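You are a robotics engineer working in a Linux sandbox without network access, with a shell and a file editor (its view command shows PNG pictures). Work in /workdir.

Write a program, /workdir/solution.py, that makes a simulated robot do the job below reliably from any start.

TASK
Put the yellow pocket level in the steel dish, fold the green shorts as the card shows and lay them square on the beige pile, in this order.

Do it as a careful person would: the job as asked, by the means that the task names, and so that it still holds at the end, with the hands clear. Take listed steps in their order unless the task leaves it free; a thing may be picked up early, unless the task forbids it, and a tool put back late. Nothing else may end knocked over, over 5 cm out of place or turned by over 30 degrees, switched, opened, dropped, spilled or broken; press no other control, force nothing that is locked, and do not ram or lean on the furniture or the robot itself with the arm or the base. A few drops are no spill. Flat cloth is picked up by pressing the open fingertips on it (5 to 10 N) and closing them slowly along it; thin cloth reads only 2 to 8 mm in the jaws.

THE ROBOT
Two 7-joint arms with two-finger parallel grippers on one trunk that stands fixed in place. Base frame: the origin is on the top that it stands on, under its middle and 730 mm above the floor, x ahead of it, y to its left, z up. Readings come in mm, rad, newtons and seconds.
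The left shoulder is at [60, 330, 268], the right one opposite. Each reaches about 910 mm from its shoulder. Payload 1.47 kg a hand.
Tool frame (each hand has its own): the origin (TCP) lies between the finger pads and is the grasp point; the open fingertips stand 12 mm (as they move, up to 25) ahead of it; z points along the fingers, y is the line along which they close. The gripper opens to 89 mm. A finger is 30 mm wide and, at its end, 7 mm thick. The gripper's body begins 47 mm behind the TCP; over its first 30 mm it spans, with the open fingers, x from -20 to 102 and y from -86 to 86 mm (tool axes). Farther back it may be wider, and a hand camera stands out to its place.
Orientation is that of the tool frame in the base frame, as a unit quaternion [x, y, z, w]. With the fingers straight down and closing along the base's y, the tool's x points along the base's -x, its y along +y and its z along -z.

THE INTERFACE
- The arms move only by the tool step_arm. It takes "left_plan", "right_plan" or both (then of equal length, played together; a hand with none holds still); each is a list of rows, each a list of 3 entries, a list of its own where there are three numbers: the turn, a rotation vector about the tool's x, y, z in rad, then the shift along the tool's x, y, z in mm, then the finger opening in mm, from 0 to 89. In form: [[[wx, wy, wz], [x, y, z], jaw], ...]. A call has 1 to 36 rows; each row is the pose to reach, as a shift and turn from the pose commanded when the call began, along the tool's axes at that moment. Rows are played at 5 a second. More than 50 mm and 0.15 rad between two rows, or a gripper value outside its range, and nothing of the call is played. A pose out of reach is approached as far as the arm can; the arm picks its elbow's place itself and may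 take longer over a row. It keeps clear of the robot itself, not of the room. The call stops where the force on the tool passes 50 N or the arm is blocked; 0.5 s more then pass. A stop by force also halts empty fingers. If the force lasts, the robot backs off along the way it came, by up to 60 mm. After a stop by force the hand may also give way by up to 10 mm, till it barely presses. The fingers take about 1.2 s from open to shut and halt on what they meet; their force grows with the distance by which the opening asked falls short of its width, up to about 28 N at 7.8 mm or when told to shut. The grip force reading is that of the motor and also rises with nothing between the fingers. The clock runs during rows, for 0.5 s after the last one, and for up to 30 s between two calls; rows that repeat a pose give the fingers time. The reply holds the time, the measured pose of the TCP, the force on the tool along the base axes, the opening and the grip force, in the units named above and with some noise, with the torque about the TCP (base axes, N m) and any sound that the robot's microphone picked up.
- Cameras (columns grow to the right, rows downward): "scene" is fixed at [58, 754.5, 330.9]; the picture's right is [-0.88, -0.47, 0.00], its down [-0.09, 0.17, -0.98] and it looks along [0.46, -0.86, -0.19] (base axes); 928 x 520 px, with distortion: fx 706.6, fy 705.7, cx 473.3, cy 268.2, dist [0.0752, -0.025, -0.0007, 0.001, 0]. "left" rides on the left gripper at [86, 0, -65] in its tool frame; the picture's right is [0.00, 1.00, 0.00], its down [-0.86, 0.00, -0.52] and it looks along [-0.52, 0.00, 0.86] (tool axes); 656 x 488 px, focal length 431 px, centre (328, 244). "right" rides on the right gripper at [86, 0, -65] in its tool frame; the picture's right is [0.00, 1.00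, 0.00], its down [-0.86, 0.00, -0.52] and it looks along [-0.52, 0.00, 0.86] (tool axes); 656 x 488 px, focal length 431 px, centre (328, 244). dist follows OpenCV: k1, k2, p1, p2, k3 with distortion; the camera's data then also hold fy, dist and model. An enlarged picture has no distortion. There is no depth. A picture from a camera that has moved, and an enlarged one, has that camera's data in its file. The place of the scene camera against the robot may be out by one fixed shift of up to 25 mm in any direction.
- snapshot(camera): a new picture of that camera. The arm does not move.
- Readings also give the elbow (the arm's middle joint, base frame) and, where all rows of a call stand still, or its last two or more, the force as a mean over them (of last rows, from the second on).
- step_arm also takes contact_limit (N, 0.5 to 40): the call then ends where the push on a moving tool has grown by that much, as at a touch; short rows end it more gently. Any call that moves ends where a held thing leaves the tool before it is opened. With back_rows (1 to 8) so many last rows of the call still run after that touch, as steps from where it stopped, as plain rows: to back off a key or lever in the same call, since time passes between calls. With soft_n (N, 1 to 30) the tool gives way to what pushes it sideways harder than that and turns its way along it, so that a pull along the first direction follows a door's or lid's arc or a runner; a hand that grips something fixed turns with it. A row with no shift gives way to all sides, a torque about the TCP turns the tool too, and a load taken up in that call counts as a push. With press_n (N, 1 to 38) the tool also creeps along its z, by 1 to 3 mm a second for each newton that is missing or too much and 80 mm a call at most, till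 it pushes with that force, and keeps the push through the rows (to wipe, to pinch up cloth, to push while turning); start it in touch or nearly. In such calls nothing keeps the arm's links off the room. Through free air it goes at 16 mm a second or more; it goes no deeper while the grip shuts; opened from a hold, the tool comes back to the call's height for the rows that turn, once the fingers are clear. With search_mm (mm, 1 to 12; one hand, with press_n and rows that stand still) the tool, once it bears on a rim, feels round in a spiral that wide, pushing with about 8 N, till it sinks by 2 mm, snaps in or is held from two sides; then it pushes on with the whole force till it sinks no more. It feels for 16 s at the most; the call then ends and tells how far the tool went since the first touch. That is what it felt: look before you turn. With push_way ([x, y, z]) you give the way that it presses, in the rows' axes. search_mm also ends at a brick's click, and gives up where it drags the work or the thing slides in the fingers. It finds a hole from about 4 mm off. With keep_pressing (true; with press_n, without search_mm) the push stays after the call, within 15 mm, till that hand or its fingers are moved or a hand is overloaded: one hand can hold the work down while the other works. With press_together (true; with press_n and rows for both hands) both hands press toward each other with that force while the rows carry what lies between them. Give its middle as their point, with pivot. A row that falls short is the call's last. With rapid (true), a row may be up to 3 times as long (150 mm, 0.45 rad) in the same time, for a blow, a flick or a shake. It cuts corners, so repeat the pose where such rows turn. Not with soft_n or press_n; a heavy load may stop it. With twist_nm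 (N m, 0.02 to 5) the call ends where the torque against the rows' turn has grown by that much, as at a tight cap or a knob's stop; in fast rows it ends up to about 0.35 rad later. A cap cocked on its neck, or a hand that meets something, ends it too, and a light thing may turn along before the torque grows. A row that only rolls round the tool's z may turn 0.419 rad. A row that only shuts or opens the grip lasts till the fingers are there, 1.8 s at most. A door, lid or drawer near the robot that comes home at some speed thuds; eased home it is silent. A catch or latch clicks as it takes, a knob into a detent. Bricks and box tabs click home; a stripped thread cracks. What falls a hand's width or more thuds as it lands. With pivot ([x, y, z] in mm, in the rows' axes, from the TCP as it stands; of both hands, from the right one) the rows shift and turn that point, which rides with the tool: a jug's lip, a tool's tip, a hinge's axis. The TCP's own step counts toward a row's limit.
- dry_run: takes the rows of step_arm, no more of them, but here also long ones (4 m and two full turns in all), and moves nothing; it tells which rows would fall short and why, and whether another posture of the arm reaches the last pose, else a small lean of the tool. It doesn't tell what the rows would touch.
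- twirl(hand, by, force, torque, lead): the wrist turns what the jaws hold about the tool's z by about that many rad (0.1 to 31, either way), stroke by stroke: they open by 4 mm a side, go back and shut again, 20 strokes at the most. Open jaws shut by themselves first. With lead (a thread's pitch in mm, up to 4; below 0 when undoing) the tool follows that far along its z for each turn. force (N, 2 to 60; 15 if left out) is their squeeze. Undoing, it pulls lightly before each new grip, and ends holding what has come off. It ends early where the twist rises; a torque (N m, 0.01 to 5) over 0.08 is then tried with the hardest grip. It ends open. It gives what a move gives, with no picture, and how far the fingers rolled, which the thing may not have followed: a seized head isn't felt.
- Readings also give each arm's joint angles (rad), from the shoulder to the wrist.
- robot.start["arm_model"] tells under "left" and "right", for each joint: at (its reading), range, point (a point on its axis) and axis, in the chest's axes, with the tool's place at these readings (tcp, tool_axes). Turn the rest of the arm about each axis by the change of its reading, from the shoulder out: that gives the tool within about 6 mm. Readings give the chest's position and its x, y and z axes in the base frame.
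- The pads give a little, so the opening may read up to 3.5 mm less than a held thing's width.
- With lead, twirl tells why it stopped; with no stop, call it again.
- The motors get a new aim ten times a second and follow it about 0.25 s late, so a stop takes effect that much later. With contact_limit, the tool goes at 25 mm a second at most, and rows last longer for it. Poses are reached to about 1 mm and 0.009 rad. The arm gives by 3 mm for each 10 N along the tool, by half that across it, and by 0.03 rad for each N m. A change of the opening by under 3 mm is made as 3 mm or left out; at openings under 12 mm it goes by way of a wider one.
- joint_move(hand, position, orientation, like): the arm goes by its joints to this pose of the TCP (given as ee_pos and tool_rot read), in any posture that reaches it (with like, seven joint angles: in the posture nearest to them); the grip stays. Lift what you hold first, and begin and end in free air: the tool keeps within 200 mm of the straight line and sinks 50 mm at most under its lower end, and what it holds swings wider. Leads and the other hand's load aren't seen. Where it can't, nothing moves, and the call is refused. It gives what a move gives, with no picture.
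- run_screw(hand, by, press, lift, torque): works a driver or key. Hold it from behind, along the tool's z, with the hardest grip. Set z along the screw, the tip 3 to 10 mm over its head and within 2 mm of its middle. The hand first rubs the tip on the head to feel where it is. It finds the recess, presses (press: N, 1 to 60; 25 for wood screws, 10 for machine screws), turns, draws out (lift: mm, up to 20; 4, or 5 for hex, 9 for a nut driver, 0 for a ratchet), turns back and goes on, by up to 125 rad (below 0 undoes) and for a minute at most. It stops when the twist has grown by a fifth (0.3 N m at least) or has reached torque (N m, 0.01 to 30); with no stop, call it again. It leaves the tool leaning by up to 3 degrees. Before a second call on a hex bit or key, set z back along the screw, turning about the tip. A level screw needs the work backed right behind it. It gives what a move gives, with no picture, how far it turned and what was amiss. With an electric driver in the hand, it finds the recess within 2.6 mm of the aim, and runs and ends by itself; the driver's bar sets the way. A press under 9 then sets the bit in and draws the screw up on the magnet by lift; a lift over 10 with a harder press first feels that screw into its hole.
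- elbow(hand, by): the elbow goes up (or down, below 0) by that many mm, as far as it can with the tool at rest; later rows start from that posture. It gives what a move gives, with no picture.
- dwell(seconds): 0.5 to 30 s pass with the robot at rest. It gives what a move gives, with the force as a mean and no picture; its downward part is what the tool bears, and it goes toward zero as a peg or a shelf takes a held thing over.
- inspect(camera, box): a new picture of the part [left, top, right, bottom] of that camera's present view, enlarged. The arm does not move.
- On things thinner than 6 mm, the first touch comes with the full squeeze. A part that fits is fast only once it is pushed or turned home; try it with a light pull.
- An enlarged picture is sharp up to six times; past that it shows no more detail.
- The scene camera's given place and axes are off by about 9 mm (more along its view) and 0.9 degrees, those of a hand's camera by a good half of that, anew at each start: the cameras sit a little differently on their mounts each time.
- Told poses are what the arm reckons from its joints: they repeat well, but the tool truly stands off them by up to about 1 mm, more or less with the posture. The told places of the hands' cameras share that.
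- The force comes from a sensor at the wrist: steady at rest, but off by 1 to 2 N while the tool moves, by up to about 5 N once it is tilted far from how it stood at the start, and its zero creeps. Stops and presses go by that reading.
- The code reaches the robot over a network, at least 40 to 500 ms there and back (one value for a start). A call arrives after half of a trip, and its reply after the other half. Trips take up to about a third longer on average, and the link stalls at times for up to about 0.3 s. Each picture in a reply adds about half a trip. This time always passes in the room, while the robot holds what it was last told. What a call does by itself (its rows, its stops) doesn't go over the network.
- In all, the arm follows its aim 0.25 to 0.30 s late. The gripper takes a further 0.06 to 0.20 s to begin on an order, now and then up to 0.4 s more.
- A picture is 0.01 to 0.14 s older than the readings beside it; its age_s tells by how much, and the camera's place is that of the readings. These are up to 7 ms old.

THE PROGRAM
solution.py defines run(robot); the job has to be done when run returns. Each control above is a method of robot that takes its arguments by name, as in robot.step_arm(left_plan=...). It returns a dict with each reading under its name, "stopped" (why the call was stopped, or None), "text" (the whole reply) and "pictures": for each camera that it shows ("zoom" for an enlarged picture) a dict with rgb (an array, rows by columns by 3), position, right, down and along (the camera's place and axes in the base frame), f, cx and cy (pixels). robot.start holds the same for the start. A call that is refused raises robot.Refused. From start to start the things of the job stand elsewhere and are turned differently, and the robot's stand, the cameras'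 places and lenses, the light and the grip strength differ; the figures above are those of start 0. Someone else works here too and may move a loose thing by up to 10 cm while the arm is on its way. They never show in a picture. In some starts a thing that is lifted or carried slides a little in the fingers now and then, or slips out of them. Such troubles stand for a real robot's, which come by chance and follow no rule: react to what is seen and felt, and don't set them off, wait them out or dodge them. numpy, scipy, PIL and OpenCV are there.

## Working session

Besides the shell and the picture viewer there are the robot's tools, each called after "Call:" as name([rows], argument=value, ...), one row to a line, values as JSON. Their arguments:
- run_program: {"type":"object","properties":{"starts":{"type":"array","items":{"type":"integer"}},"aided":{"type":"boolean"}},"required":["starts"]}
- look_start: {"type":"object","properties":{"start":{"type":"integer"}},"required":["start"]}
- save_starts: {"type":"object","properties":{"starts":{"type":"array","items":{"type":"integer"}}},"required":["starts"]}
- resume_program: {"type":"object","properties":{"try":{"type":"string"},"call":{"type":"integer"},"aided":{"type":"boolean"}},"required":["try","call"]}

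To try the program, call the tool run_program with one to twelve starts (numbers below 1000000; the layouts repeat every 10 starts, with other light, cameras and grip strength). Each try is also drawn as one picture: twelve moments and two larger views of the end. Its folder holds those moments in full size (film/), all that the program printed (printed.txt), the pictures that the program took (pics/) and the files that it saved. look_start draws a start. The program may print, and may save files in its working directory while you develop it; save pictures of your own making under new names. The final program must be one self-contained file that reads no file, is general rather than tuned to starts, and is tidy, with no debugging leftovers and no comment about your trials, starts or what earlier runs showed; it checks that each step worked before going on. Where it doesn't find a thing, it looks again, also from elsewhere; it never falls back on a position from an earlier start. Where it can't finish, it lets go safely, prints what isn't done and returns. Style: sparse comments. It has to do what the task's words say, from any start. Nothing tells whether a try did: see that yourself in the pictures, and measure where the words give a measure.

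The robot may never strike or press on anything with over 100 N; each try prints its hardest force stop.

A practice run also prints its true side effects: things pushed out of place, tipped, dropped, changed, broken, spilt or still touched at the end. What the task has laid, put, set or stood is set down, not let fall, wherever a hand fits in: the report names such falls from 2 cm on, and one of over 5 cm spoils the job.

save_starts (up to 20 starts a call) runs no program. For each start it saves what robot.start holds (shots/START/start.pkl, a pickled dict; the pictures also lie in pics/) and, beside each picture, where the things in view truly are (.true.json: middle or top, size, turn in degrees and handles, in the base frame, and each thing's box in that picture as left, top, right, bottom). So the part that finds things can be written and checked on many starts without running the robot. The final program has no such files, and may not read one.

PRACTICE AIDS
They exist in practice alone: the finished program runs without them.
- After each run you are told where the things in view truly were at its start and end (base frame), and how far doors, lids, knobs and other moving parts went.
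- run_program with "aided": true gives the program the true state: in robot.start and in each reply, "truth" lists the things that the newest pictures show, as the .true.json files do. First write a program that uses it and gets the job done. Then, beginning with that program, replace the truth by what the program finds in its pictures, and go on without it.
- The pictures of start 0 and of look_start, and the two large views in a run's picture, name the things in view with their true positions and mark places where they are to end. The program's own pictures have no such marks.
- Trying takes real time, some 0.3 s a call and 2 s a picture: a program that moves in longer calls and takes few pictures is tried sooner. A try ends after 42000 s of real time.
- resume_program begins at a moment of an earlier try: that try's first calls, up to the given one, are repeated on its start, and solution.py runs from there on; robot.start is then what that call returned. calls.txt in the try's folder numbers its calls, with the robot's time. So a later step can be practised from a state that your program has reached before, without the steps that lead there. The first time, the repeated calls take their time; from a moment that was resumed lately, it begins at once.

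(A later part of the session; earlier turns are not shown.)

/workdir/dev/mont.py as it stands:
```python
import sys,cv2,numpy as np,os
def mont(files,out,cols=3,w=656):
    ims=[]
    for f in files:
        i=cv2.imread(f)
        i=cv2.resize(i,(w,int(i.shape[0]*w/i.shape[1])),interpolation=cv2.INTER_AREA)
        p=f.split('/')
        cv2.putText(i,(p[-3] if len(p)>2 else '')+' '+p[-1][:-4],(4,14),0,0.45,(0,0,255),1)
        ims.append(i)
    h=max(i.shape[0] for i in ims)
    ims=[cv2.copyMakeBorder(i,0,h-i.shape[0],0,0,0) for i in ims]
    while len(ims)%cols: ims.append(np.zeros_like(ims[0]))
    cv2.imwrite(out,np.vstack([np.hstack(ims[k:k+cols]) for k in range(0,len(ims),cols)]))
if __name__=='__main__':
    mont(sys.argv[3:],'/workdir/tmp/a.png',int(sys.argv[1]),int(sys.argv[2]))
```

Call:
run_program(starts=[6,16,26,36,46,56,66,76,86,96,106,116], aided=true)

```text
start 6: the program ran to its end; ended at 160 s after 75 calls; force stops 0; side effects: none; picture: runs/017_start6/film.png
truly, at the start (base frame, mm): yellow pocket level middle [276.0, -66.0, 16.0], turned -144.0 degrees; steel dish top [323.0, -267.0, 4.0], turned -109.0 degrees; green work shorts middle [302.0, 158.0, 27.0], its own corners (two of the hem, then the upper outer ends) [[271.0, 183.0, 1.0], [240.0, 81.0, 1.0], [432.0, 109.0, 2.0], [342.0, 224.0, 1.0]], the middle of its top edge [396.0, 256.0, 1.0], 24% lying open; steel dish middle [323.0, -267.0, 10.0], turned -109.0 degrees
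truly, at the end (base frame, mm): yellow pocket level middle [322.0, -267.0, 20.0], turned 161.0 degrees; steel dish top [323.0, -267.0, 4.0], turned -109.0 degrees; green work shorts middle [372.0, -5.0, 21.0], its own corners (two of the hem, then the upper outer ends) [[251.0, 28.0, 1.0], [176.0, 79.0, 16.0], [528.0, -94.0, 62.0], [440.0, -95.0, 34.0]], the middle of its top edge [531.0, -120.0, 3.0], 23% lying open; steel dish middle [323.0, -267.0, 10.0], turned -109.0 degrees

start 16: the program ran to its end; ended at 90 s after 47 calls; force stops 0; side effects: work shorts is still touched; picture: runs/017_start16/film.png
truly, at the start (base frame, mm): yellow pocket level middle [276.0, -66.0, 16.0], turned -144.0 degrees; steel dish top [323.0, -267.0, 4.0], turned -109.0 degrees; green work shorts middle [302.0, 158.0, 27.0], its own corners (two of the hem, then the upper outer ends) [[271.0, 183.0, 1.0], [240.0, 81.0, 1.0], [432.0, 109.0, 2.0], [342.0, 224.0, 1.0]], the middle of its top edge [396.0, 256.0, 1.0], 24% lying open; steel dish middle [323.0, -267.0, 10.0], turned -109.0 degrees; folding card middle [570.0, 542.0, 130.0], turned -92.0 degrees
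truly, at the end (base frame, mm): yellow pocket level middle [323.0, -268.0, 20.0], turned 161.0 degrees; steel dish top [323.0, -267.0, 4.0], turned -109.0 degrees; green work shorts middle [494.0, 21.0, 11.0], its own corners (two of the hem, then the upper outer ends) [[525.0, 295.0, 15.0], [236.0, -154.0, 2.0], [618.0, -218.0, 5.0], [441.0, 49.0, 1.0]], the middle of its top edge [495.0, -88.0, 2.0], 56% lying open; folding card middle [570.0, 542.0, 130.0], turned -92.0 degrees

start 26: the program ran to its end; ended at 122 s after 56 calls; force stops 0; side effects: none; picture: runs/017_start26/film.png
truly, at the start (base frame, mm): yellow pocket level middle [276.0, -66.0, 16.0], turned -144.0 degrees; steel dish top [323.0, -267.0, 4.0], turned -109.0 degrees; green work shorts middle [302.0, 158.0, 27.0], its own corners (two of the hem, then the upper outer ends) [[271.0, 183.0, 1.0], [240.0, 81.0, 1.0], [432.0, 109.0, 2.0], [342.0, 224.0, 1.0]], the middle of its top edge [396.0, 256.0, 1.0], 24% lying open; steel dish middle [323.0, -267.0, 10.0], turned -109.0 degrees; folding card middle [570.0, 542.0, 130.0], turned -92.0 degrees
truly, at the end (base frame, mm): yellow pocket level middle [323.0, -265.0, 16.0], turned 162.0 degrees; steel dish top [339.0, -334.0, 4.0], turned -109.0 degrees; green work shorts middle [453.0, 3.0, 14.0], its own corners (two of the hem, then the upper outer ends) [[532.0, 232.0, 13.0], [190.0, -141.0, 2.0], [597.0, -211.0, 3.0], [547.0, 34.0, 1.0]], the middle of its top edge [444.0, -104.0, 1.0], 54% lying open

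start 36: the program ran to its end; ended at 154 s after 68 calls; force stops 0; side effects: none; picture: runs/017_start36/film.png
truly, at the start (base frame, mm): yellow pocket level middle [276.0, -66.0, 16.0], turned -144.0 degrees; steel dish top [323.0, -267.0, 4.0], turned -109.0 degrees; green work shorts middle [302.0, 158.0, 27.0], its own corners (two of the hem, then the upper outer ends) [[271.0, 183.0, 1.0], [240.0, 81.0, 1.0], [432.0, 109.0, 2.0], [342.0, 224.0, 1.0]], the middle of its top edge [396.0, 256.0, 1.0], 24% lying open; steel dish middle [323.0, -267.0, 10.0], turned -109.0 degrees
truly, at the end (base frame, mm): yellow pocket level middle [324.0, -267.0, 20.0], turned 161.0 degrees; steel dish top [323.0, -267.0, 4.0], turned -109.0 degrees; green work shorts middle [345.0, 20.0, 20.0], its own corners (two of the hem, then the upper outer ends) [[201.0, 18.0, 4.0], [140.0, 91.0, 29.0], [507.0, -113.0, 23.0], [406.0, -88.0, 23.0]], the middle of its top edge [496.0, -136.0, 33.0], 24% lying open; steel dish middle [323.0, -267.0, 10.0], turned -109.0 degrees

start 46: the program ran to its end; ended at 88 s after 40 calls; force stops 0; side effects: none; picture: runs/017_start46/film.png
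truly, at the start (base frame, mm): yellow pocket level middle [276.0, -66.0, 16.0], turned -144.0 degrees; steel dish top [323.0, -267.0, 4.0], turned -109.0 degrees; green work shorts middle [302.0, 158.0, 27.0], its own corners (two of the hem, then the upper outer ends) [[271.0, 183.0, 1.0], [240.0, 81.0, 1.0], [432.0, 109.0, 2.0], [342.0, 224.0, 1.0]], the middle of its top edge [396.0, 256.0, 1.0], 24% lying open; steel dish middle [323.0, -267.0, 10.0], turned -109.0 degrees; folding card middle [570.0, 542.0, 130.0], turned -92.0 degrees
truly, at the end (base frame, mm): yellow pocket level middle [322.0, -266.0, 20.0], turned 161.0 degrees; steel dish top [323.0, -267.0, 4.0], turned -109.0 degrees; green work shorts middle [446.0, -3.0, 11.0], its own corners (two of the hem, then the upper outer ends) [[528.0, 234.0, 1.0], [148.0, -147.0, 15.0], [556.0, -252.0, 2.0], [404.0, 21.0, 2.0]], the middle of its top edge [430.0, -108.0, 2.0], 58% lying open

start 56: the program ran to its end; ended at 112 s after 60 calls; force stops 0; side effects: work shorts is still touched; picture: runs/017_start56/film.png
truly, at the start (base frame, mm): yellow pocket level middle [276.0, -66.0, 16.0], turned -144.0 degrees; steel dish top [323.0, -267.0, 4.0], turned -109.0 degrees; green work shorts middle [302.0, 158.0, 27.0], its own corners (two of the hem, then the upper outer ends) [[271.0, 183.0, 1.0], [240.0, 81.0, 1.0], [432.0, 109.0, 2.0], [342.0, 224.0, 1.0]], the middle of its top edge [396.0, 256.0, 1.0], 24% lying open; folding card middle [570.0, 542.0, 130.0], turned -92.0 degrees; steel dish middle [323.0, -267.0, 10.0], turned -109.0 degrees
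truly, at the end (base frame, mm): yellow pocket level middle [323.0, -269.0, 13.0], turned 161.0 degrees; steel dish top [323.0, -267.0, 4.0], turned -109.0 degrees; green work shorts middle [459.0, 10.0, 10.0], its own corners (two of the hem, then the upper outer ends) [[522.0, 328.0, 26.0], [193.0, -135.0, 2.0], [583.0, -242.0, 8.0], [430.0, -10.0, 8.0]], the middle of its top edge [440.0, -114.0, 3.0], 61% lying open; folding card middle [570.0, 542.0, 130.0], turned -92.0 degrees

start 66: the program ran to its end; ended at 91 s after 41 calls; force stops 0; side effects: none; picture: runs/017_start66/film.png
truly, at the start (base frame, mm): yellow pocket level middle [276.0, -66.0, 16.0], turned -144.0 degrees; steel dish top [323.0, -267.0, 4.0], turned -109.0 degrees; green work shorts middle [302.0, 158.0, 27.0], its own corners (two of the hem, then the upper outer ends) [[271.0, 183.0, 1.0], [240.0, 81.0, 1.0], [432.0, 109.0, 2.0], [342.0, 224.0, 1.0]], the middle of its top edge [396.0, 256.0, 1.0], 24% lying open; steel dish middle [323.0, -267.0, 10.0], turned -109.0 degrees
truly, at the end (base frame, mm): yellow pocket level middle [322.0, -267.0, 20.0], turned 161.0 degrees; steel dish top [323.0, -267.0, 4.0], turned -109.0 degrees; green work shorts middle [310.0, 86.0, 20.0], its own corners (two of the hem, then the upper outer ends) [[233.0, 274.0, 1.0], [290.0, -171.0, 1.0], [482.0, -55.0, 19.0], [363.0, 276.0, 13.0]], the middle of its top edge [432.0, 122.0, 2.0], 40% lying open

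start 76: the program ran to its end; ended at 74 s after 34 calls; force stops 0; side effects: work shorts is still touched; picture: runs/017_start76/film.png
truly, at the start (base frame, mm): yellow pocket level middle [276.0, -66.0, 16.0], turned -144.0 degrees; steel dish top [323.0, -267.0, 4.0], turned -109.0 degrees; green work shorts middle [302.0, 158.0, 27.0], its own corners (two of the hem, then the upper outer ends) [[271.0, 183.0, 1.0], [240.0, 81.0, 1.0], [432.0, 109.0, 2.0], [342.0, 224.0, 1.0]], the middle of its top edge [396.0, 256.0, 1.0], 24% lying open; steel dish middle [323.0, -267.0, 10.0], turned -109.0 degrees; folding card middle [570.0, 542.0, 130.0], turned -92.0 degrees
truly, at the end (base frame, mm): yellow pocket level middle [322.0, -267.0, 20.0], turned 161.0 degrees; steel dish top [323.0, -267.0, 4.0], turned -109.0 degrees; green work shorts middle [445.0, 78.0, 14.0], its own corners (two of the hem, then the upper outer ends) [[473.0, 332.0, 13.0], [597.0, -244.0, 2.0], [324.0, 104.0, 3.0], [424.0, 283.0, 2.0]], the middle of its top edge [277.0, 158.0, 6.0], 48% lying open; folding card middle [570.0, 542.0, 130.0], turned -92.0 degrees

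start 86: the program ran to its end; ended at 174 s after 82 calls; force stops 0; side effects: none; picture: runs/017_start86/film.png
truly, at the start (base frame, mm): yellow pocket level middle [276.0, -66.0, 16.0], turned -144.0 degrees; green work shorts middle [302.0, 158.0, 27.0], its own corners (two of the hem, then the upper outer ends) [[271.0, 183.0, 1.0], [240.0, 81.0, 1.0], [432.0, 109.0, 2.0], [342.0, 224.0, 1.0]], the middle of its top edge [396.0, 256.0, 1.0], 24% lying open; steel dish middle [323.0, -267.0, 10.0], turned -109.0 degrees
truly, at the end (base frame, mm): yellow pocket level middle [322.0, -267.0, 20.0], turned 161.0 degrees; steel dish top [323.0, -267.0, 4.0], turned -109.0 degrees; green work shorts middle [343.0, 15.0, 16.0], its own corners (two of the hem, then the upper outer ends) [[243.0, 140.0, 2.0], [137.0, 114.0, 1.0], [499.0, -104.0, 21.0], [476.0, -85.0, 39.0]], the middle of its top edge [559.0, -85.0, 3.0], 27% lying open; steel dish middle [323.0, -267.0, 10.0], turned -109.0 degrees

start 96: the program ran to its end; ended at 105 s after 44 calls; force stops 0; side effects: work shorts is still touched; picture: runs/017_start96/film.png
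truly, at the start (base frame, mm): yellow pocket level middle [276.0, -66.0, 16.0], turned -144.0 degrees; steel dish top [323.0, -267.0, 4.0], turned -109.0 degrees; green work shorts middle [302.0, 158.0, 27.0], its own corners (two of the hem, then the upper outer ends) [[271.0, 183.0, 1.0], [240.0, 81.0, 1.0], [432.0, 109.0, 2.0], [342.0, 224.0, 1.0]], the middle of its top edge [396.0, 256.0, 1.0], 24% lying open; steel dish middle [323.0, -267.0, 10.0], turned -109.0 degrees; folding card middle [570.0, 542.0, 130.0], turned -92.0 degrees
truly, at the end (base frame, mm): yellow pocket level middle [322.0, -269.0, 20.0], turned 161.0 degrees; steel dish top [323.0, -267.0, 4.0], turned -109.0 degrees; green work shorts middle [475.0, 70.0, 11.0], its own corners (two of the hem, then the upper outer ends) [[480.0, 299.0, 2.0], [499.0, -194.0, 3.0], [281.0, -90.0, 16.0], [369.0, 195.0, 2.0]], the middle of its top edge [290.0, 88.0, 9.0], 54% lying open; folding card middle [570.0, 542.0, 130.0], turned -92.0 degrees

start 106: the program ran to its end; ended at 79 s after 35 calls; force stops 0; side effects: none; picture: runs/017_start106/film.png
truly, at the start (base frame, mm): yellow pocket level middle [276.0, -66.0, 16.0], turned -144.0 degrees; steel dish top [323.0, -267.0, 4.0], turned -109.0 degrees; green work shorts middle [302.0, 158.0, 27.0], its own corners (two of the hem, then the upper outer ends) [[271.0, 183.0, 1.0], [240.0, 81.0, 1.0], [432.0, 109.0, 2.0], [342.0, 224.0, 1.0]], the middle of its top edge [396.0, 256.0, 1.0], 24% lying open; folding card middle [570.0, 542.0, 130.0], turned -92.0 degrees; steel dish middle [323.0, -267.0, 10.0], turned -109.0 degrees
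truly, at the end (base frame, mm): yellow pocket level middle [592.0, -220.0, 16.0], turned 121.0 degrees; steel dish top [326.0, -260.0, 4.0], turned -109.0 degrees; green work shorts middle [452.0, 209.0, 23.0], its own corners (two of the hem, then the upper outer ends) [[458.0, 293.0, 5.0], [175.0, 206.0, 17.0], [452.0, 126.0, 2.0], [466.0, 258.0, 3.0]], the middle of its top edge [497.0, 262.0, 1.0], 31% lying open

start 116: the program ran to its end; ended at 98 s after 47 calls; force stops 0; side effects: work shorts is still touched; picture: runs/017_start116/film.png
truly, at the start (base frame, mm): yellow pocket level middle [276.0, -66.0, 16.0], turned -144.0 degrees; steel dish top [323.0, -267.0, 4.0], turned -109.0 degrees; green work shorts middle [302.0, 158.0, 27.0], its own corners (two of the hem, then the upper outer ends) [[271.0, 183.0, 1.0], [240.0, 81.0, 1.0], [432.0, 109.0, 2.0], [342.0, 224.0, 1.0]], the middle of its top edge [396.0, 256.0, 1.0], 24% lying open; steel dish middle [323.0, -267.0, 10.0], turned -109.0 degrees; folding card middle [570.0, 542.0, 130.0], turned -92.0 degrees
truly, at the end (base frame, mm): yellow pocket level middle [323.0, -267.0, 20.0], turned 161.0 degrees; steel dish top [323.0, -267.0, 4.0], turned -109.0 degrees; green work shorts middle [503.0, 19.0, 11.0], its own corners (two of the hem, then the upper outer ends) [[576.0, 287.0, 7.0], [265.0, -129.0, 3.0], [614.0, -245.0, 3.0], [509.0, 0.0, 2.0]], the middle of its top edge [485.0, -101.0, 2.0], 56% lying open; folding card middle [570.0, 542.0, 130.0], turned -92.0 degrees
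```

```bash
cd /workdir; S="6 16 26 36 46 56 66 76 86 96 106 116"; grep -h variant $(for s in $S; do echo runs/017_start$s/log.txt; done); python3 dev/mont.py 4 480 $(for s in $S; do echo runs/017_start$s/B.png; done); cp tmp/a.png tmp/B.png; python3 dev/mont.py 4 480 $(for s in $S; do echo runs/017_start$s/C.png; done); cp tmp/a.png tmp/C.png
```

```text
variant 0 how 0 style 0 keep False stretch True double 25 64 djaw 80
variant 1 how 1 style 0 keep True stretch True double 35 76 djaw 80
variant 2 how 2 style 0 keep False stretch False double 45 86 djaw 80
variant 3 how 0 style 1 keep True stretch False double 35 76 djaw 80
variant 4 how 1 style 1 keep False stretch True double 45 86 djaw 80
variant 5 how 2 style 1 keep True stretch True double 25 64 djaw 80
variant 6 how 0 style 2 keep False stretch False double 45 86 djaw 60
variant 7 how 1 style 2 keep True stretch False double 25 64 djaw 60
variant 8 how 2 style 2 keep False stretch True double 35 76 djaw 60
variant 9 how 0 style 3 keep True stretch True double 25 64 djaw 60
variant 10 how 1 style 3 keep False stretch False double 35 76 djaw 60
variant 11 how 2 style 3 keep True stretch False double 45 86 djaw 60
```

View /workdir/tmp/B.png

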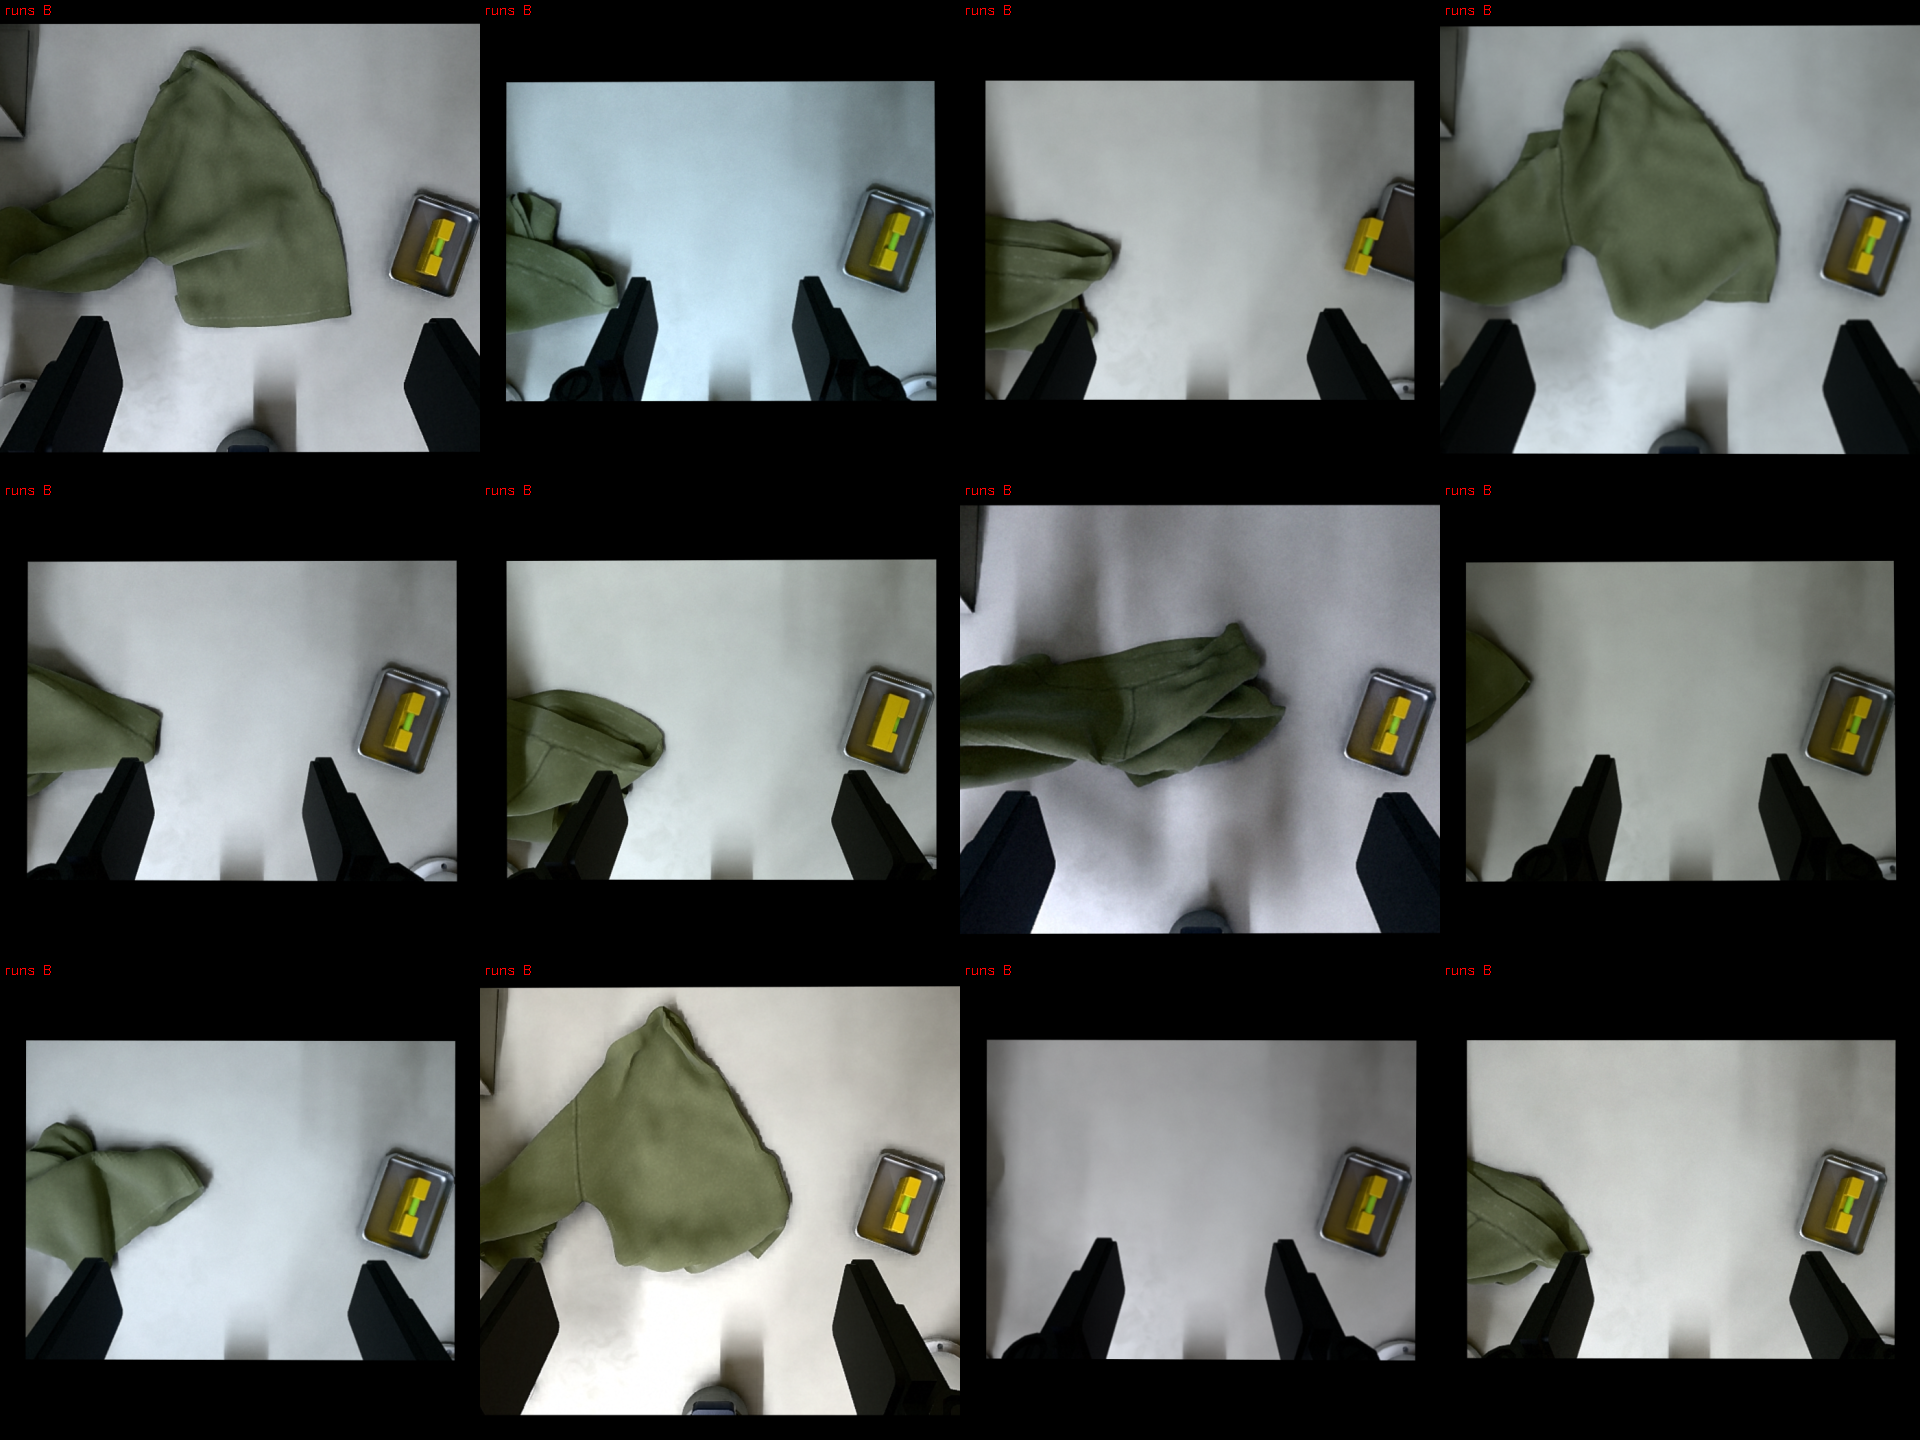

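View /workdir/tmp/C.png

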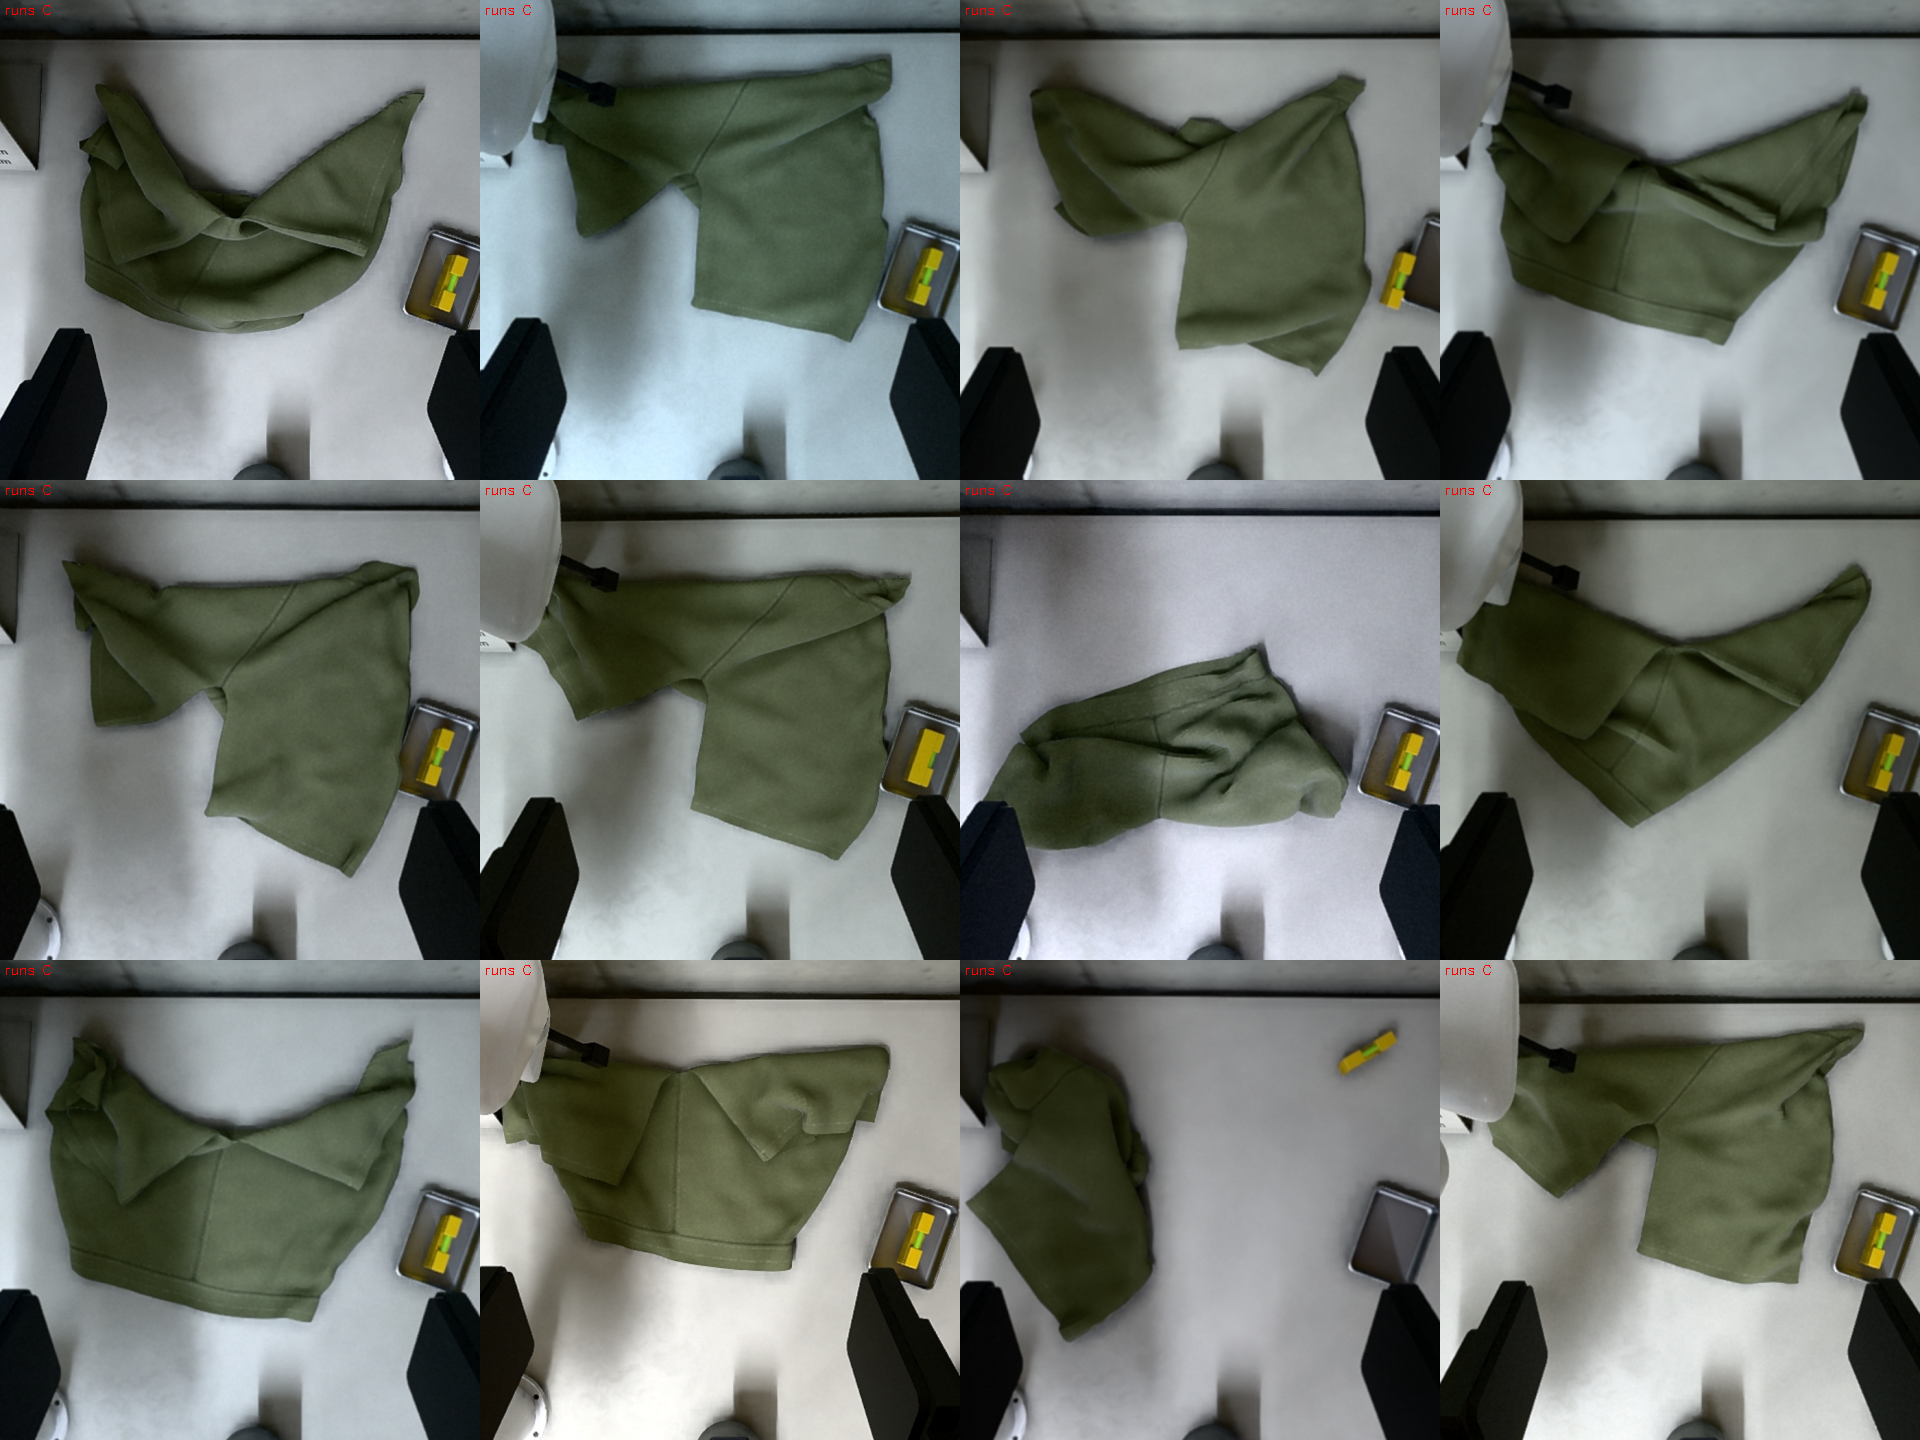

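```bash
cd /workdir; python3 dev/mont.py 3 600 runs/017_start{6,36,86}/D.png runs/017_start{6,36,86}/E.png; grep -v "^   T\|^low" runs/017_start86/log.txt | cut -c1-170 | sed 's/real=[0-9]* //' | tail -32; echo; grep -v "^low" runs/017_start106/log.txt | cut -c1-190 | head -14; echo; head -3 runs/017_start26/log.txt | cut -c1-190
```

```text
level placed t=16.8 | l [300, 400, 400] gap 88.9 F [-0.4, 0.2, 0.0] | r [323, -267, 201] gap 60.1 F [0.0, 0.0, 0.0]
   tip right [457.6  98.3] -> [458.2 108. ] angle 116.95579022002451
pinched t=33.9 | l [280, 380, 400] gap 88.9 F [-0.2, -0.2, -0.2] | r [432, 125, 31] gap 8.3 F [-0.5, 0.0, 8.3]
single t=38.8 | l [280, 380, 400] gap 88.9 F [-0.1, 0.2, -0.2] | r [323, -29, 646] gap 3.1 F [-0.3, 0.0, -2.2]
trailed t=42.3 | l [280, 380, 400] gap 88.9 F [-0.1, 0.1, 0.0] | r [330, -411, 307] gap 3.1 F [0.1, 0.3, -0.9]
   tip left [344.6   6.5] -> [353.5  26.2] angle 125.9879164346033
pinched t=55.7 | l [336, 1, 29] gap 3.9 F [-0.4, -0.4, 7.8] | r [330, -410, 308] gap 3.1 F [-0.1, 0.5, -0.9]
both t=59.4 | l [324, 150, 646] gap 3.9 F [-0.2, -0.4, -2.0] | r [321, -200, 447] gap 3.1 F [0.0, 0.0, -0.6]
single t=66.3 | l [324, 29, 716] gap 3.9 F [-0.6, 0.0, -2.6] | r [280, -380, 400] gap 88.9 F [0.0, 0.1, 0.0]
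trailed t=69.7 | l [332, 411, 376] gap 3.9 F [0.1, -0.2, -1.3] | r [280, -380, 400] gap 88.9 F [-0.1, 0.0, 0.0]
   tip right [353.4  23.4] -> [333.6  16.2] angle 54.63241592645412
pinched t=85.1 | l [332, 411, 377] gap 3.9 F [0.1, 0.0, -1.5] | r [342, 47, 27] gap 4.7 F [0.1, -0.7, 9.4]
hung 2 t=88.6 | l [292, 250, 527] gap 3.9 F [0.1, -0.3, -1.7] | r [288, -210, 526] gap 4.4 F [0.0, 0.4, -1.0]
span 480 t=89.4 | l [293, 260, 527] gap 3.9 F [-0.2, -0.8, -1.6] | r [289, -219, 526] gap 4.4 F [0.2, 0.3, -1.1]
span 500 t=90.3 | l [293, 270, 526] gap 3.9 F [0.2, -0.8, -1.5] | r [289, -229, 525] gap 4.4 F [-0.1, 0.6, -1.2]
span 520 t=91.1 | l [292, 280, 526] gap 3.9 F [0.3, -0.6, -1.5] | r [289, -239, 525] gap 4.4 F [-0.1, 0.6, -1.1]
span 540 t=92.0 | l [293, 290, 527] gap 3.9 F [0.2, -1.1, -1.6] | r [289, -249, 526] gap 4.4 F [-0.1, 1.2, -1.1]
span 548 t=92.8 | l [294, 294, 527] gap 3.9 F [0.1, -1.4, -1.6] | r [288, -253, 527] gap 4.4 F [0.0, 1.2, -1.2]
laid 2 t=98.1 | l [588, 236, 34] gap 4.4 F [-2.9, -0.5, 11.1] | r [582, -207, 29] gap 4.4 F [-0.1, 0.1, 1.6]
free t=101.8 | l [556, 235, 148] gap 88.9 F [0.3, -0.3, -0.2] | r [552, -207, 148] gap 88.9 F [-0.2, 0.1, 0.1]
corners H1 [ 612.7 -224.1] H2 [618.3 262.5] W1 [206.4 -82.8] W2 [277.2 262.5]
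pinched t=121.5 | l [595, 245, 27] gap 7.5 F [-0.7, -0.9, 9.2] | r [303, 246, 28] gap 6.0 F [0.6, -1.6, 7.3]
apex t=124.3 | l [588, 19, 258] gap 6.0 F [-4.3, 1.0, -2.7] | r [271, 84, 153] gap 4.7 F [4.8, -0.7, 1.1]
laid 3 t=127.1 | l [582, -209, 32] gap 4.7 F [-5.4, 2.2, 3.7] | r [236, -76, 36] gap 5.2 F [5.2, -1.4, 5.5]
free t=131.0 | l [585, -209, 148] gap 88.9 F [-0.1, 0.4, -0.2] | r [234, -76, 153] gap 88.9 F [0.2, -0.1, 0.0]
pinched t=153.4 | l [581, -200, 28] gap 7.3 F [-1.1, -1.5, 9.0] | r [247, -60, 31] gap 11.7 F [1.1, 0.8, 8.3]
hung 3 t=158.3 | l [339, 271, 336] gap 5.2 F [0.3, -0.8, -1.5] | r [463, -70, 334] gap 10.9 F [-0.6, 1.1, -1.1]
span 369 t=159.1 | l [338, 275, 337] gap 5.2 F [0.3, -1.3, -1.6] | r [464, -73, 333] gap 10.9 F [-0.6, 1.4, -1.3]
span 377 t=160.0 | l [336, 278, 336] gap 5.2 F [0.9, -2.1, -1.5] | r [466, -77, 334] gap 10.9 F [-0.8, 2.2, -1.2]
laid 4 t=164.7 | l [153, 93, 34] gap 5.2 F [3.0, 0.0, 3.7] | r [478, -98, 36] gap 11.2 F [-1.4, 4.2, 11.1]
free t=168.3 | l [152, 92, 152] gap 88.9 F [-0.3, 0.0, -0.3] | r [478, -101, 150] gap 88.9 F [-0.8, 0.0, 0.1]
D grips [362.9  87.5] [280.8 -10.3] theta -40.03931324852322 length 462.8415439211441 width 195.8152243356847 183.6657387108798

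variant 10 how 1 style 3 keep False stretch False double 35 76 djaw 60
level t=11.6 real=37 | l [300, 400, 400] gap 88.8 F [-0.1, 0.1, -0.1] | r [277, -66, 29] gap 18.0 F [-0.1, 0.1, 0.4]
level placed t=17.8 real=58 | l [300, 400, 400] gap 88.8 F [-0.1, -0.1, 0.1] | r [323, -268, 200] gap 60.0 F [0.0, 0.1, -0.4]
   T A c [302.0, 158.0, 27.0] own [[271.0, 183.0, 1.0], [240.0, 81.0, 1.0], [432.0, 109.0, 2.0], [342.0, 224.0, 1.0]] neck [396.0, 256.0, 1.0] top 97.0 open 0.24
   T  c [302.0, 158.0, 27.0] own [[271.0, 183.0, 1.0], [240.0, 81.0, 1.0], [432.0, 109.0, 2.0], [342.0, 224.0, 1.0]] neck [396.0, 256.0, 1.0] top 97.0 open 0.24
   tip left [259.6 289.7] -> [269. 293.] angle 111.91088585019837
pinched t=34.4 real=339 | l [263, 248, 34] gap 4.0 F [-1.1, 0.9, 8.3] | r [280, -380, 400] gap 60.0 F [0.1, -0.1, 0.0]
single t=39.6 real=538 | l [320, 28, 716] gap 4.0 F [-0.3, -0.3, -2.6] | r [280, -380, 400] gap 60.0 F [0.0, 0.2, -0.3]
   T  c [332.0, -13.0, 580.0] own [[300.0, 36.0, 554.0], [271.0, -41.0, 332.0], [447.0, -36.0, 477.0], [350.0, 53.0, 539.0]] neck [367.0, 78.0, 547.0] top 727.0 open 0.14
trailed t=43.4 real=692 | l [329, 410, 378] gap 3.6 F [0.0, 0.1, -2.6] | r [280, -380, 400] gap 60.0 F [-0.2, 0.1, 0.0]
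   T B c [329.0, 384.0, 222.0] own [[298.0, 451.0, 215.0], [241.0, 360.0, 2.0], [437.0, 344.0, 111.0], [351.0, 449.0, 181.0]] neck [373.0, 471.0, 189.0] top 384.0 open 0.14
   tip right [ 336.1 -285. ] -> [ 349.4 -277.3] angle 62.49394029876926
pinched t=58.2 real=1198 | l [329, 409, 378] gap 3.6 F [-0.1, -0.4, -2.6] | r [307, -262, 29] gap 18.0 F [0.2, -3.0, 8.4]
hung 2 t=61.6 real=1329 | l [289, 248, 527] gap 3.6 F [0.0, -0.1, -2.6] | r [290, -212, 528] gap 18.0 F [-0.3, 0.3, -0.4]

variant 2 how 2 style 0 keep False stretch False double 45 86 djaw 80
level t=11.2 real=34 | l [300, 400, 400] gap 88.8 F [0.1, 0.2, -0.3] | r [276, -66, 30] gap 17.9 F [0.2, 0.2, 0.1]
   stopped: stopped in row 9 (right hand): the held thing left the tool; the commanded pose is now the measured one
```

View /workdir/tmp/a.png

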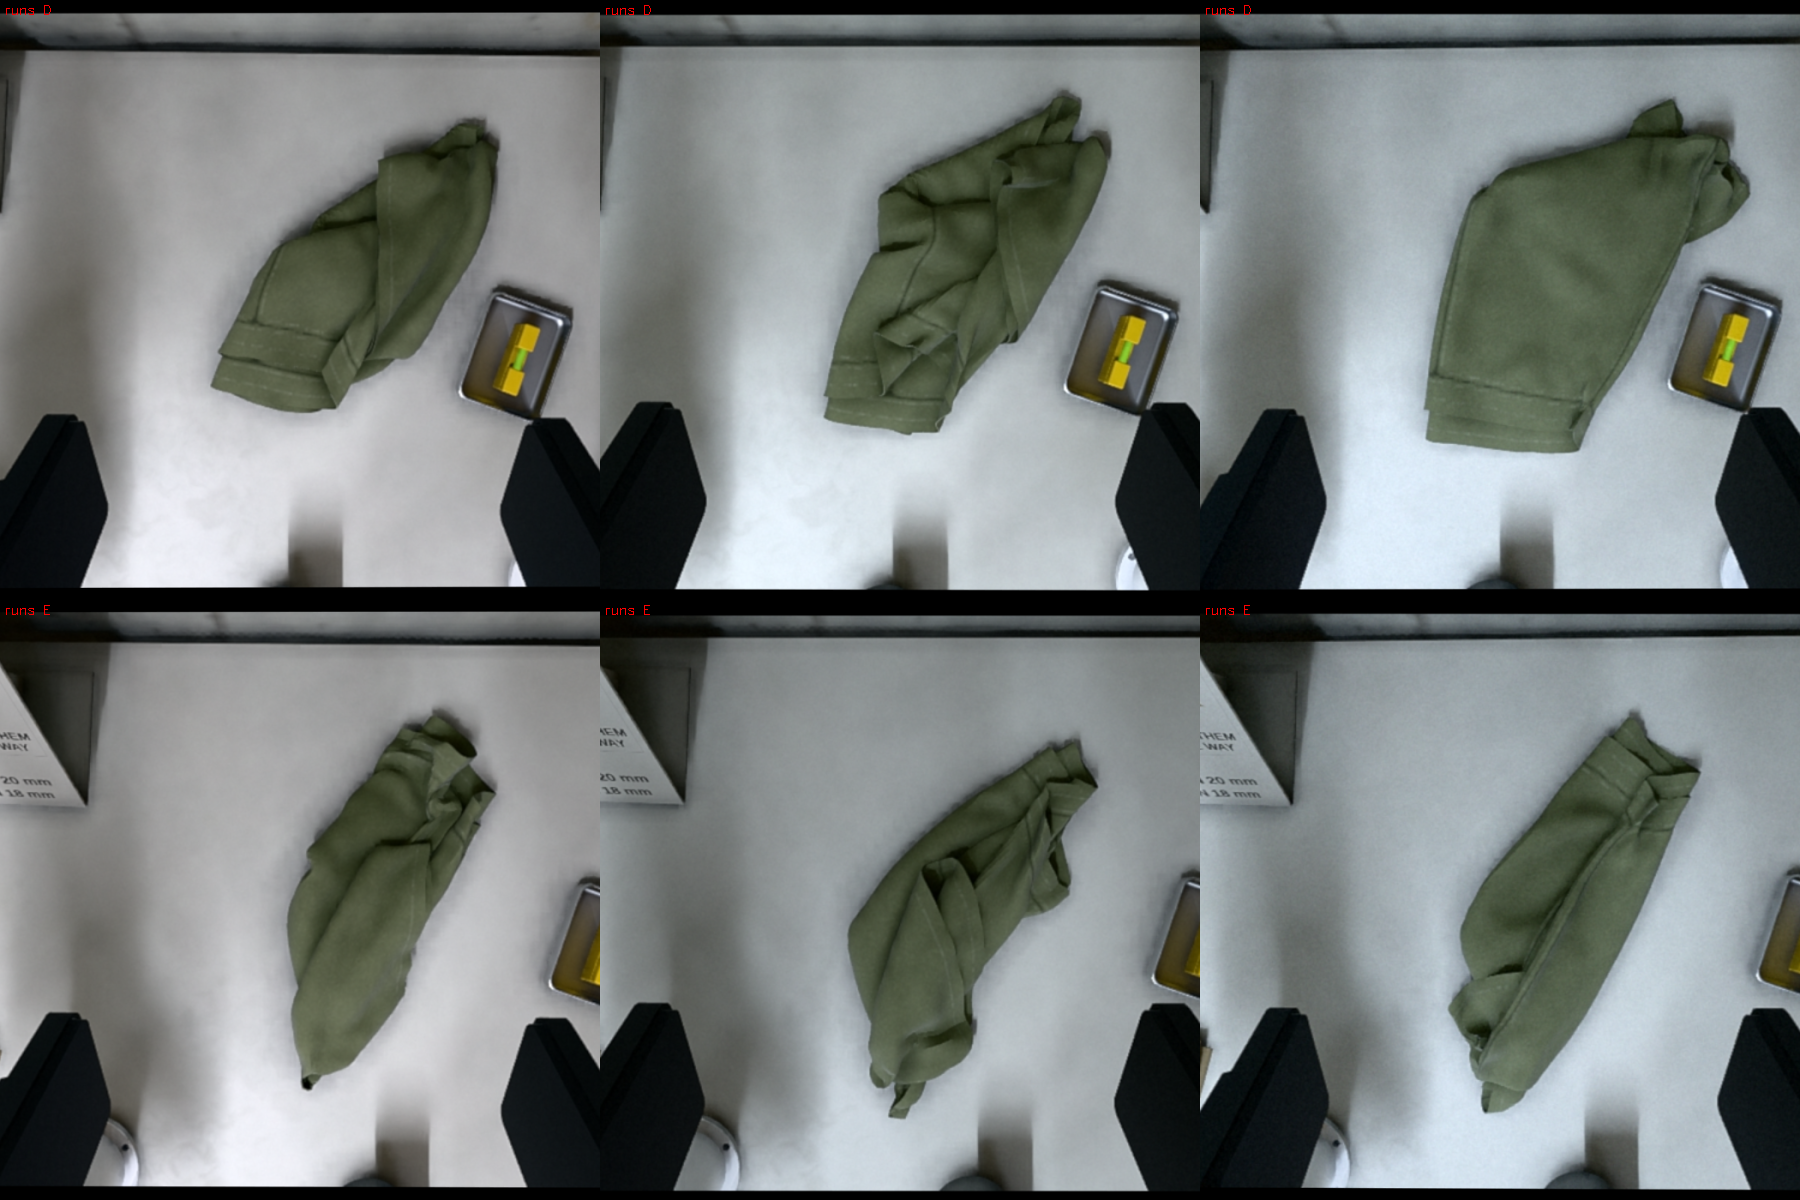

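```bash
cd /workdir; sed -n '/^def run/,$p' dev/e7.py | cut -c1-190 | head -75; python3 dev/mont.py 4 400 $(for s in 6 16 26 36 46 56 66 76 86 96 106 116; do echo runs/013_start$s/B.png; done)
```

```text
def run(robot):
    A = Arms(robot)
    k = variant(robot)
    kind = 1 + k % 3
    cjaw, cpress, croll = [(85, 7, 0), (60, 7, 35), (85, 10, 35), (60, 10, 0)][k // 3]
    djaw, dpress, inset = [(80, 10, 25), (50, 7, 20), (80, 7, 20), (50, 10, 28)][(k + k // 4) % 4]
    eh, eroll = [(75, 0), (75, 35), (105, 35)][(k + k // 3) % 3]
    print("variant", k, "kind", kind, "C", cjaw, cpress, croll, "D", djaw, dpress, inset, "E", eh, eroll)
    A.jump("left", [300, 400, 400], tool(0))
    if not GHOST: level_aided(A, robot.start["truth"])
    g = thing(robot.start["truth"], "green")
    A.jump("right", *A.aim(at(g["own_corners"][2][:2], 330), at(g["own_corners"][2][:2], 0), at(way(50), 0)))
    v = A.look("right"); g = tr(A) or g
    T, u, w = corner_near(outline(v, 10), np.array(g["own_corners"][2][:2]), np.array(g["neck"][:2]))
    p, d1, jaw = corner_grip(kind, T, u, w)
    print("W1", T, u * 100, p, d1)
    A.go({"right": (at(p, 150), tool(angle(u) + d1), jaw)}); A.look("right")
    pinch(A, {"right": (p, angle(u) + d1, jaw)}, rows=5)
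    A.go({"right": (at(p, low(100)),)}, {"right": ([360, 150, 450], tool(d1))}); A.show("up")
    A.go(*[{"right": (q, tool(d1))} for q in ([360, 200, 330], [360, 0, 170], [360, -130, low(50)])]); A.show("laid")
    A.jump("left", *A.aim(np.array([400, 130, 520.]), [400, 130, 0], at(way(-20), 0)))
    v = A.look("left"); g = tr(A)
    T, u, w = corner_near(outline(v, 8), np.array(g["own_corners"][3][:2]), A.pos("right")[:2])
    if GHOST: T, u, w = np.array([500, 70.]), way(-132), way(138)
    p, d2, jaw = corner_grip(kind, T, u, w)
    print("W2", T, u * 100, p, d2)
    A.go({"left": (at(p, 150), tool(angle(u) + d2), jaw)}); A.look("left")
    pinch(A, {"left": (p, angle(u) + d2, jaw)}, rows=5)
    B = Pair(A, {"right": 90 + d1, "left": -90 + d2}, 90)
    B.span, yc = 250, 60
    A.go({h: (A.pos(h) + [0, 0, 80],) for h in HANDS}, B.pose([250, yc], 530, 90), hold=1); A.show("hung")
    B.tauten([250, yc], 530, 90, 330)
    A.look("scene"); A.look("left"); tr(A)
    A.go(B.pose([130, yc], 525, 90), B.pose([130, yc], 520, 90), B.pose([130, yc], 510, 90), B.pose([505, yc], 80, 90), B.pose([548, yc], 34, 90)); A.show("spread")
    release(A, HANDS)
    v = overview(A, [330, yc], "B")

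    P = cloth_points(v, [330, yc])
    top = np.percentile(P[:, 0], 98.5)
    band = P[np.abs(P[:, 0] - (top - 30)) < 6]
    wy = (band[:, 1].min() + band[:, 1].max()) / 2
    wx = P[np.abs(P[:, 1] - wy) < 25][:, 0].max()
    band = P[np.abs(P[:, 0] - (wx - 330)) < 10]
    hy = (band[:, 1].min() + band[:, 1].max()) / 2
    hx = max(P[np.abs(P[:, 1] - hy - s * 50) < 15][:, 0].min() for s in (1, -1))
    ys = np.sort(P[(np.abs(P[:, 0] - hx - 30) < 3) & (np.abs(P[:, 1] - hy) < 70)][:, 1])
    if len(ys) > 2 and np.diff(ys).max() > 3:
        i = np.argmax(np.diff(ys)); hy = (ys[i] + ys[i + 1]) / 2
    a, b = np.array([wx - 25, wy]), np.array([hx + 32, hy])
    if GHOST: a, b = np.array([535., 60]), np.array([130., 60])
    print("C grips", a, b)
    A.jump("right", at(a, 160), tool(0)); A.jump("left", at(b, 160), tool(0))
    pinch(A, {"right": (a, 0, cjaw), "left": (b, 0, 85)}, press=cpress)
    C = Pair(A, {"right": 0, "left": 0})
    mx = 545 - C.span / 2
    A.go(C.pose(C.mid, 150, C.axis), C.pose([mx, -90], 345, 180), hold=1); A.show("hung C")
    C.tauten([mx, -90], 345, 180, C.span + 30, 2.5)
    A.look("scene"); A.look("right"); tr(A)
    A.go(C.pose([mx, -185], 335, 180), C.pose([mx, -185], 325, 180), C.pose([mx, 95], 75, 180, (0, -1), croll * 0.7), C.pose([mx, 140], 36, 180, (0, -1), croll)); A.show("laid C")
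    release(A, HANDS)
    v = overview(A, [330, 10], "C")

    P = cloth_points(v, [330, 10])
    top = np.percentile(P[:, 0], 99)
    band = P[np.abs(P[:, 0] - (top - 272)) < 15]
    a, b = np.array([top - 272, np.percentile(band[:, 1], 99) - inset]), np.array([top - 272, np.percentile(band[:, 1], 1) + inset + 4])
    if GHOST: a, b = np.array([290., 120]), np.array([290., -110])
    print("D grips", a, b)
    if a[1] - b[1] < 170: return
    A.jump("left", at(a, 160), tool(90)); A.jump("right", at(b, 160), tool(90))
    pinch(A, {"left": (a, 90, djaw), "right": (b, 90, djaw)}, press=dpress)
    D = Pair(A, {"right": 90, "left": 90})
    A.go(D.pose(D.mid, 150, 90), D.pose([330, 100], 345, 90), hold=1); A.show("hung D")
    D.tauten([330, 100], 345, 90, D.span + 25)
    A.look("scene"); A.look("left"); tr(A)
```

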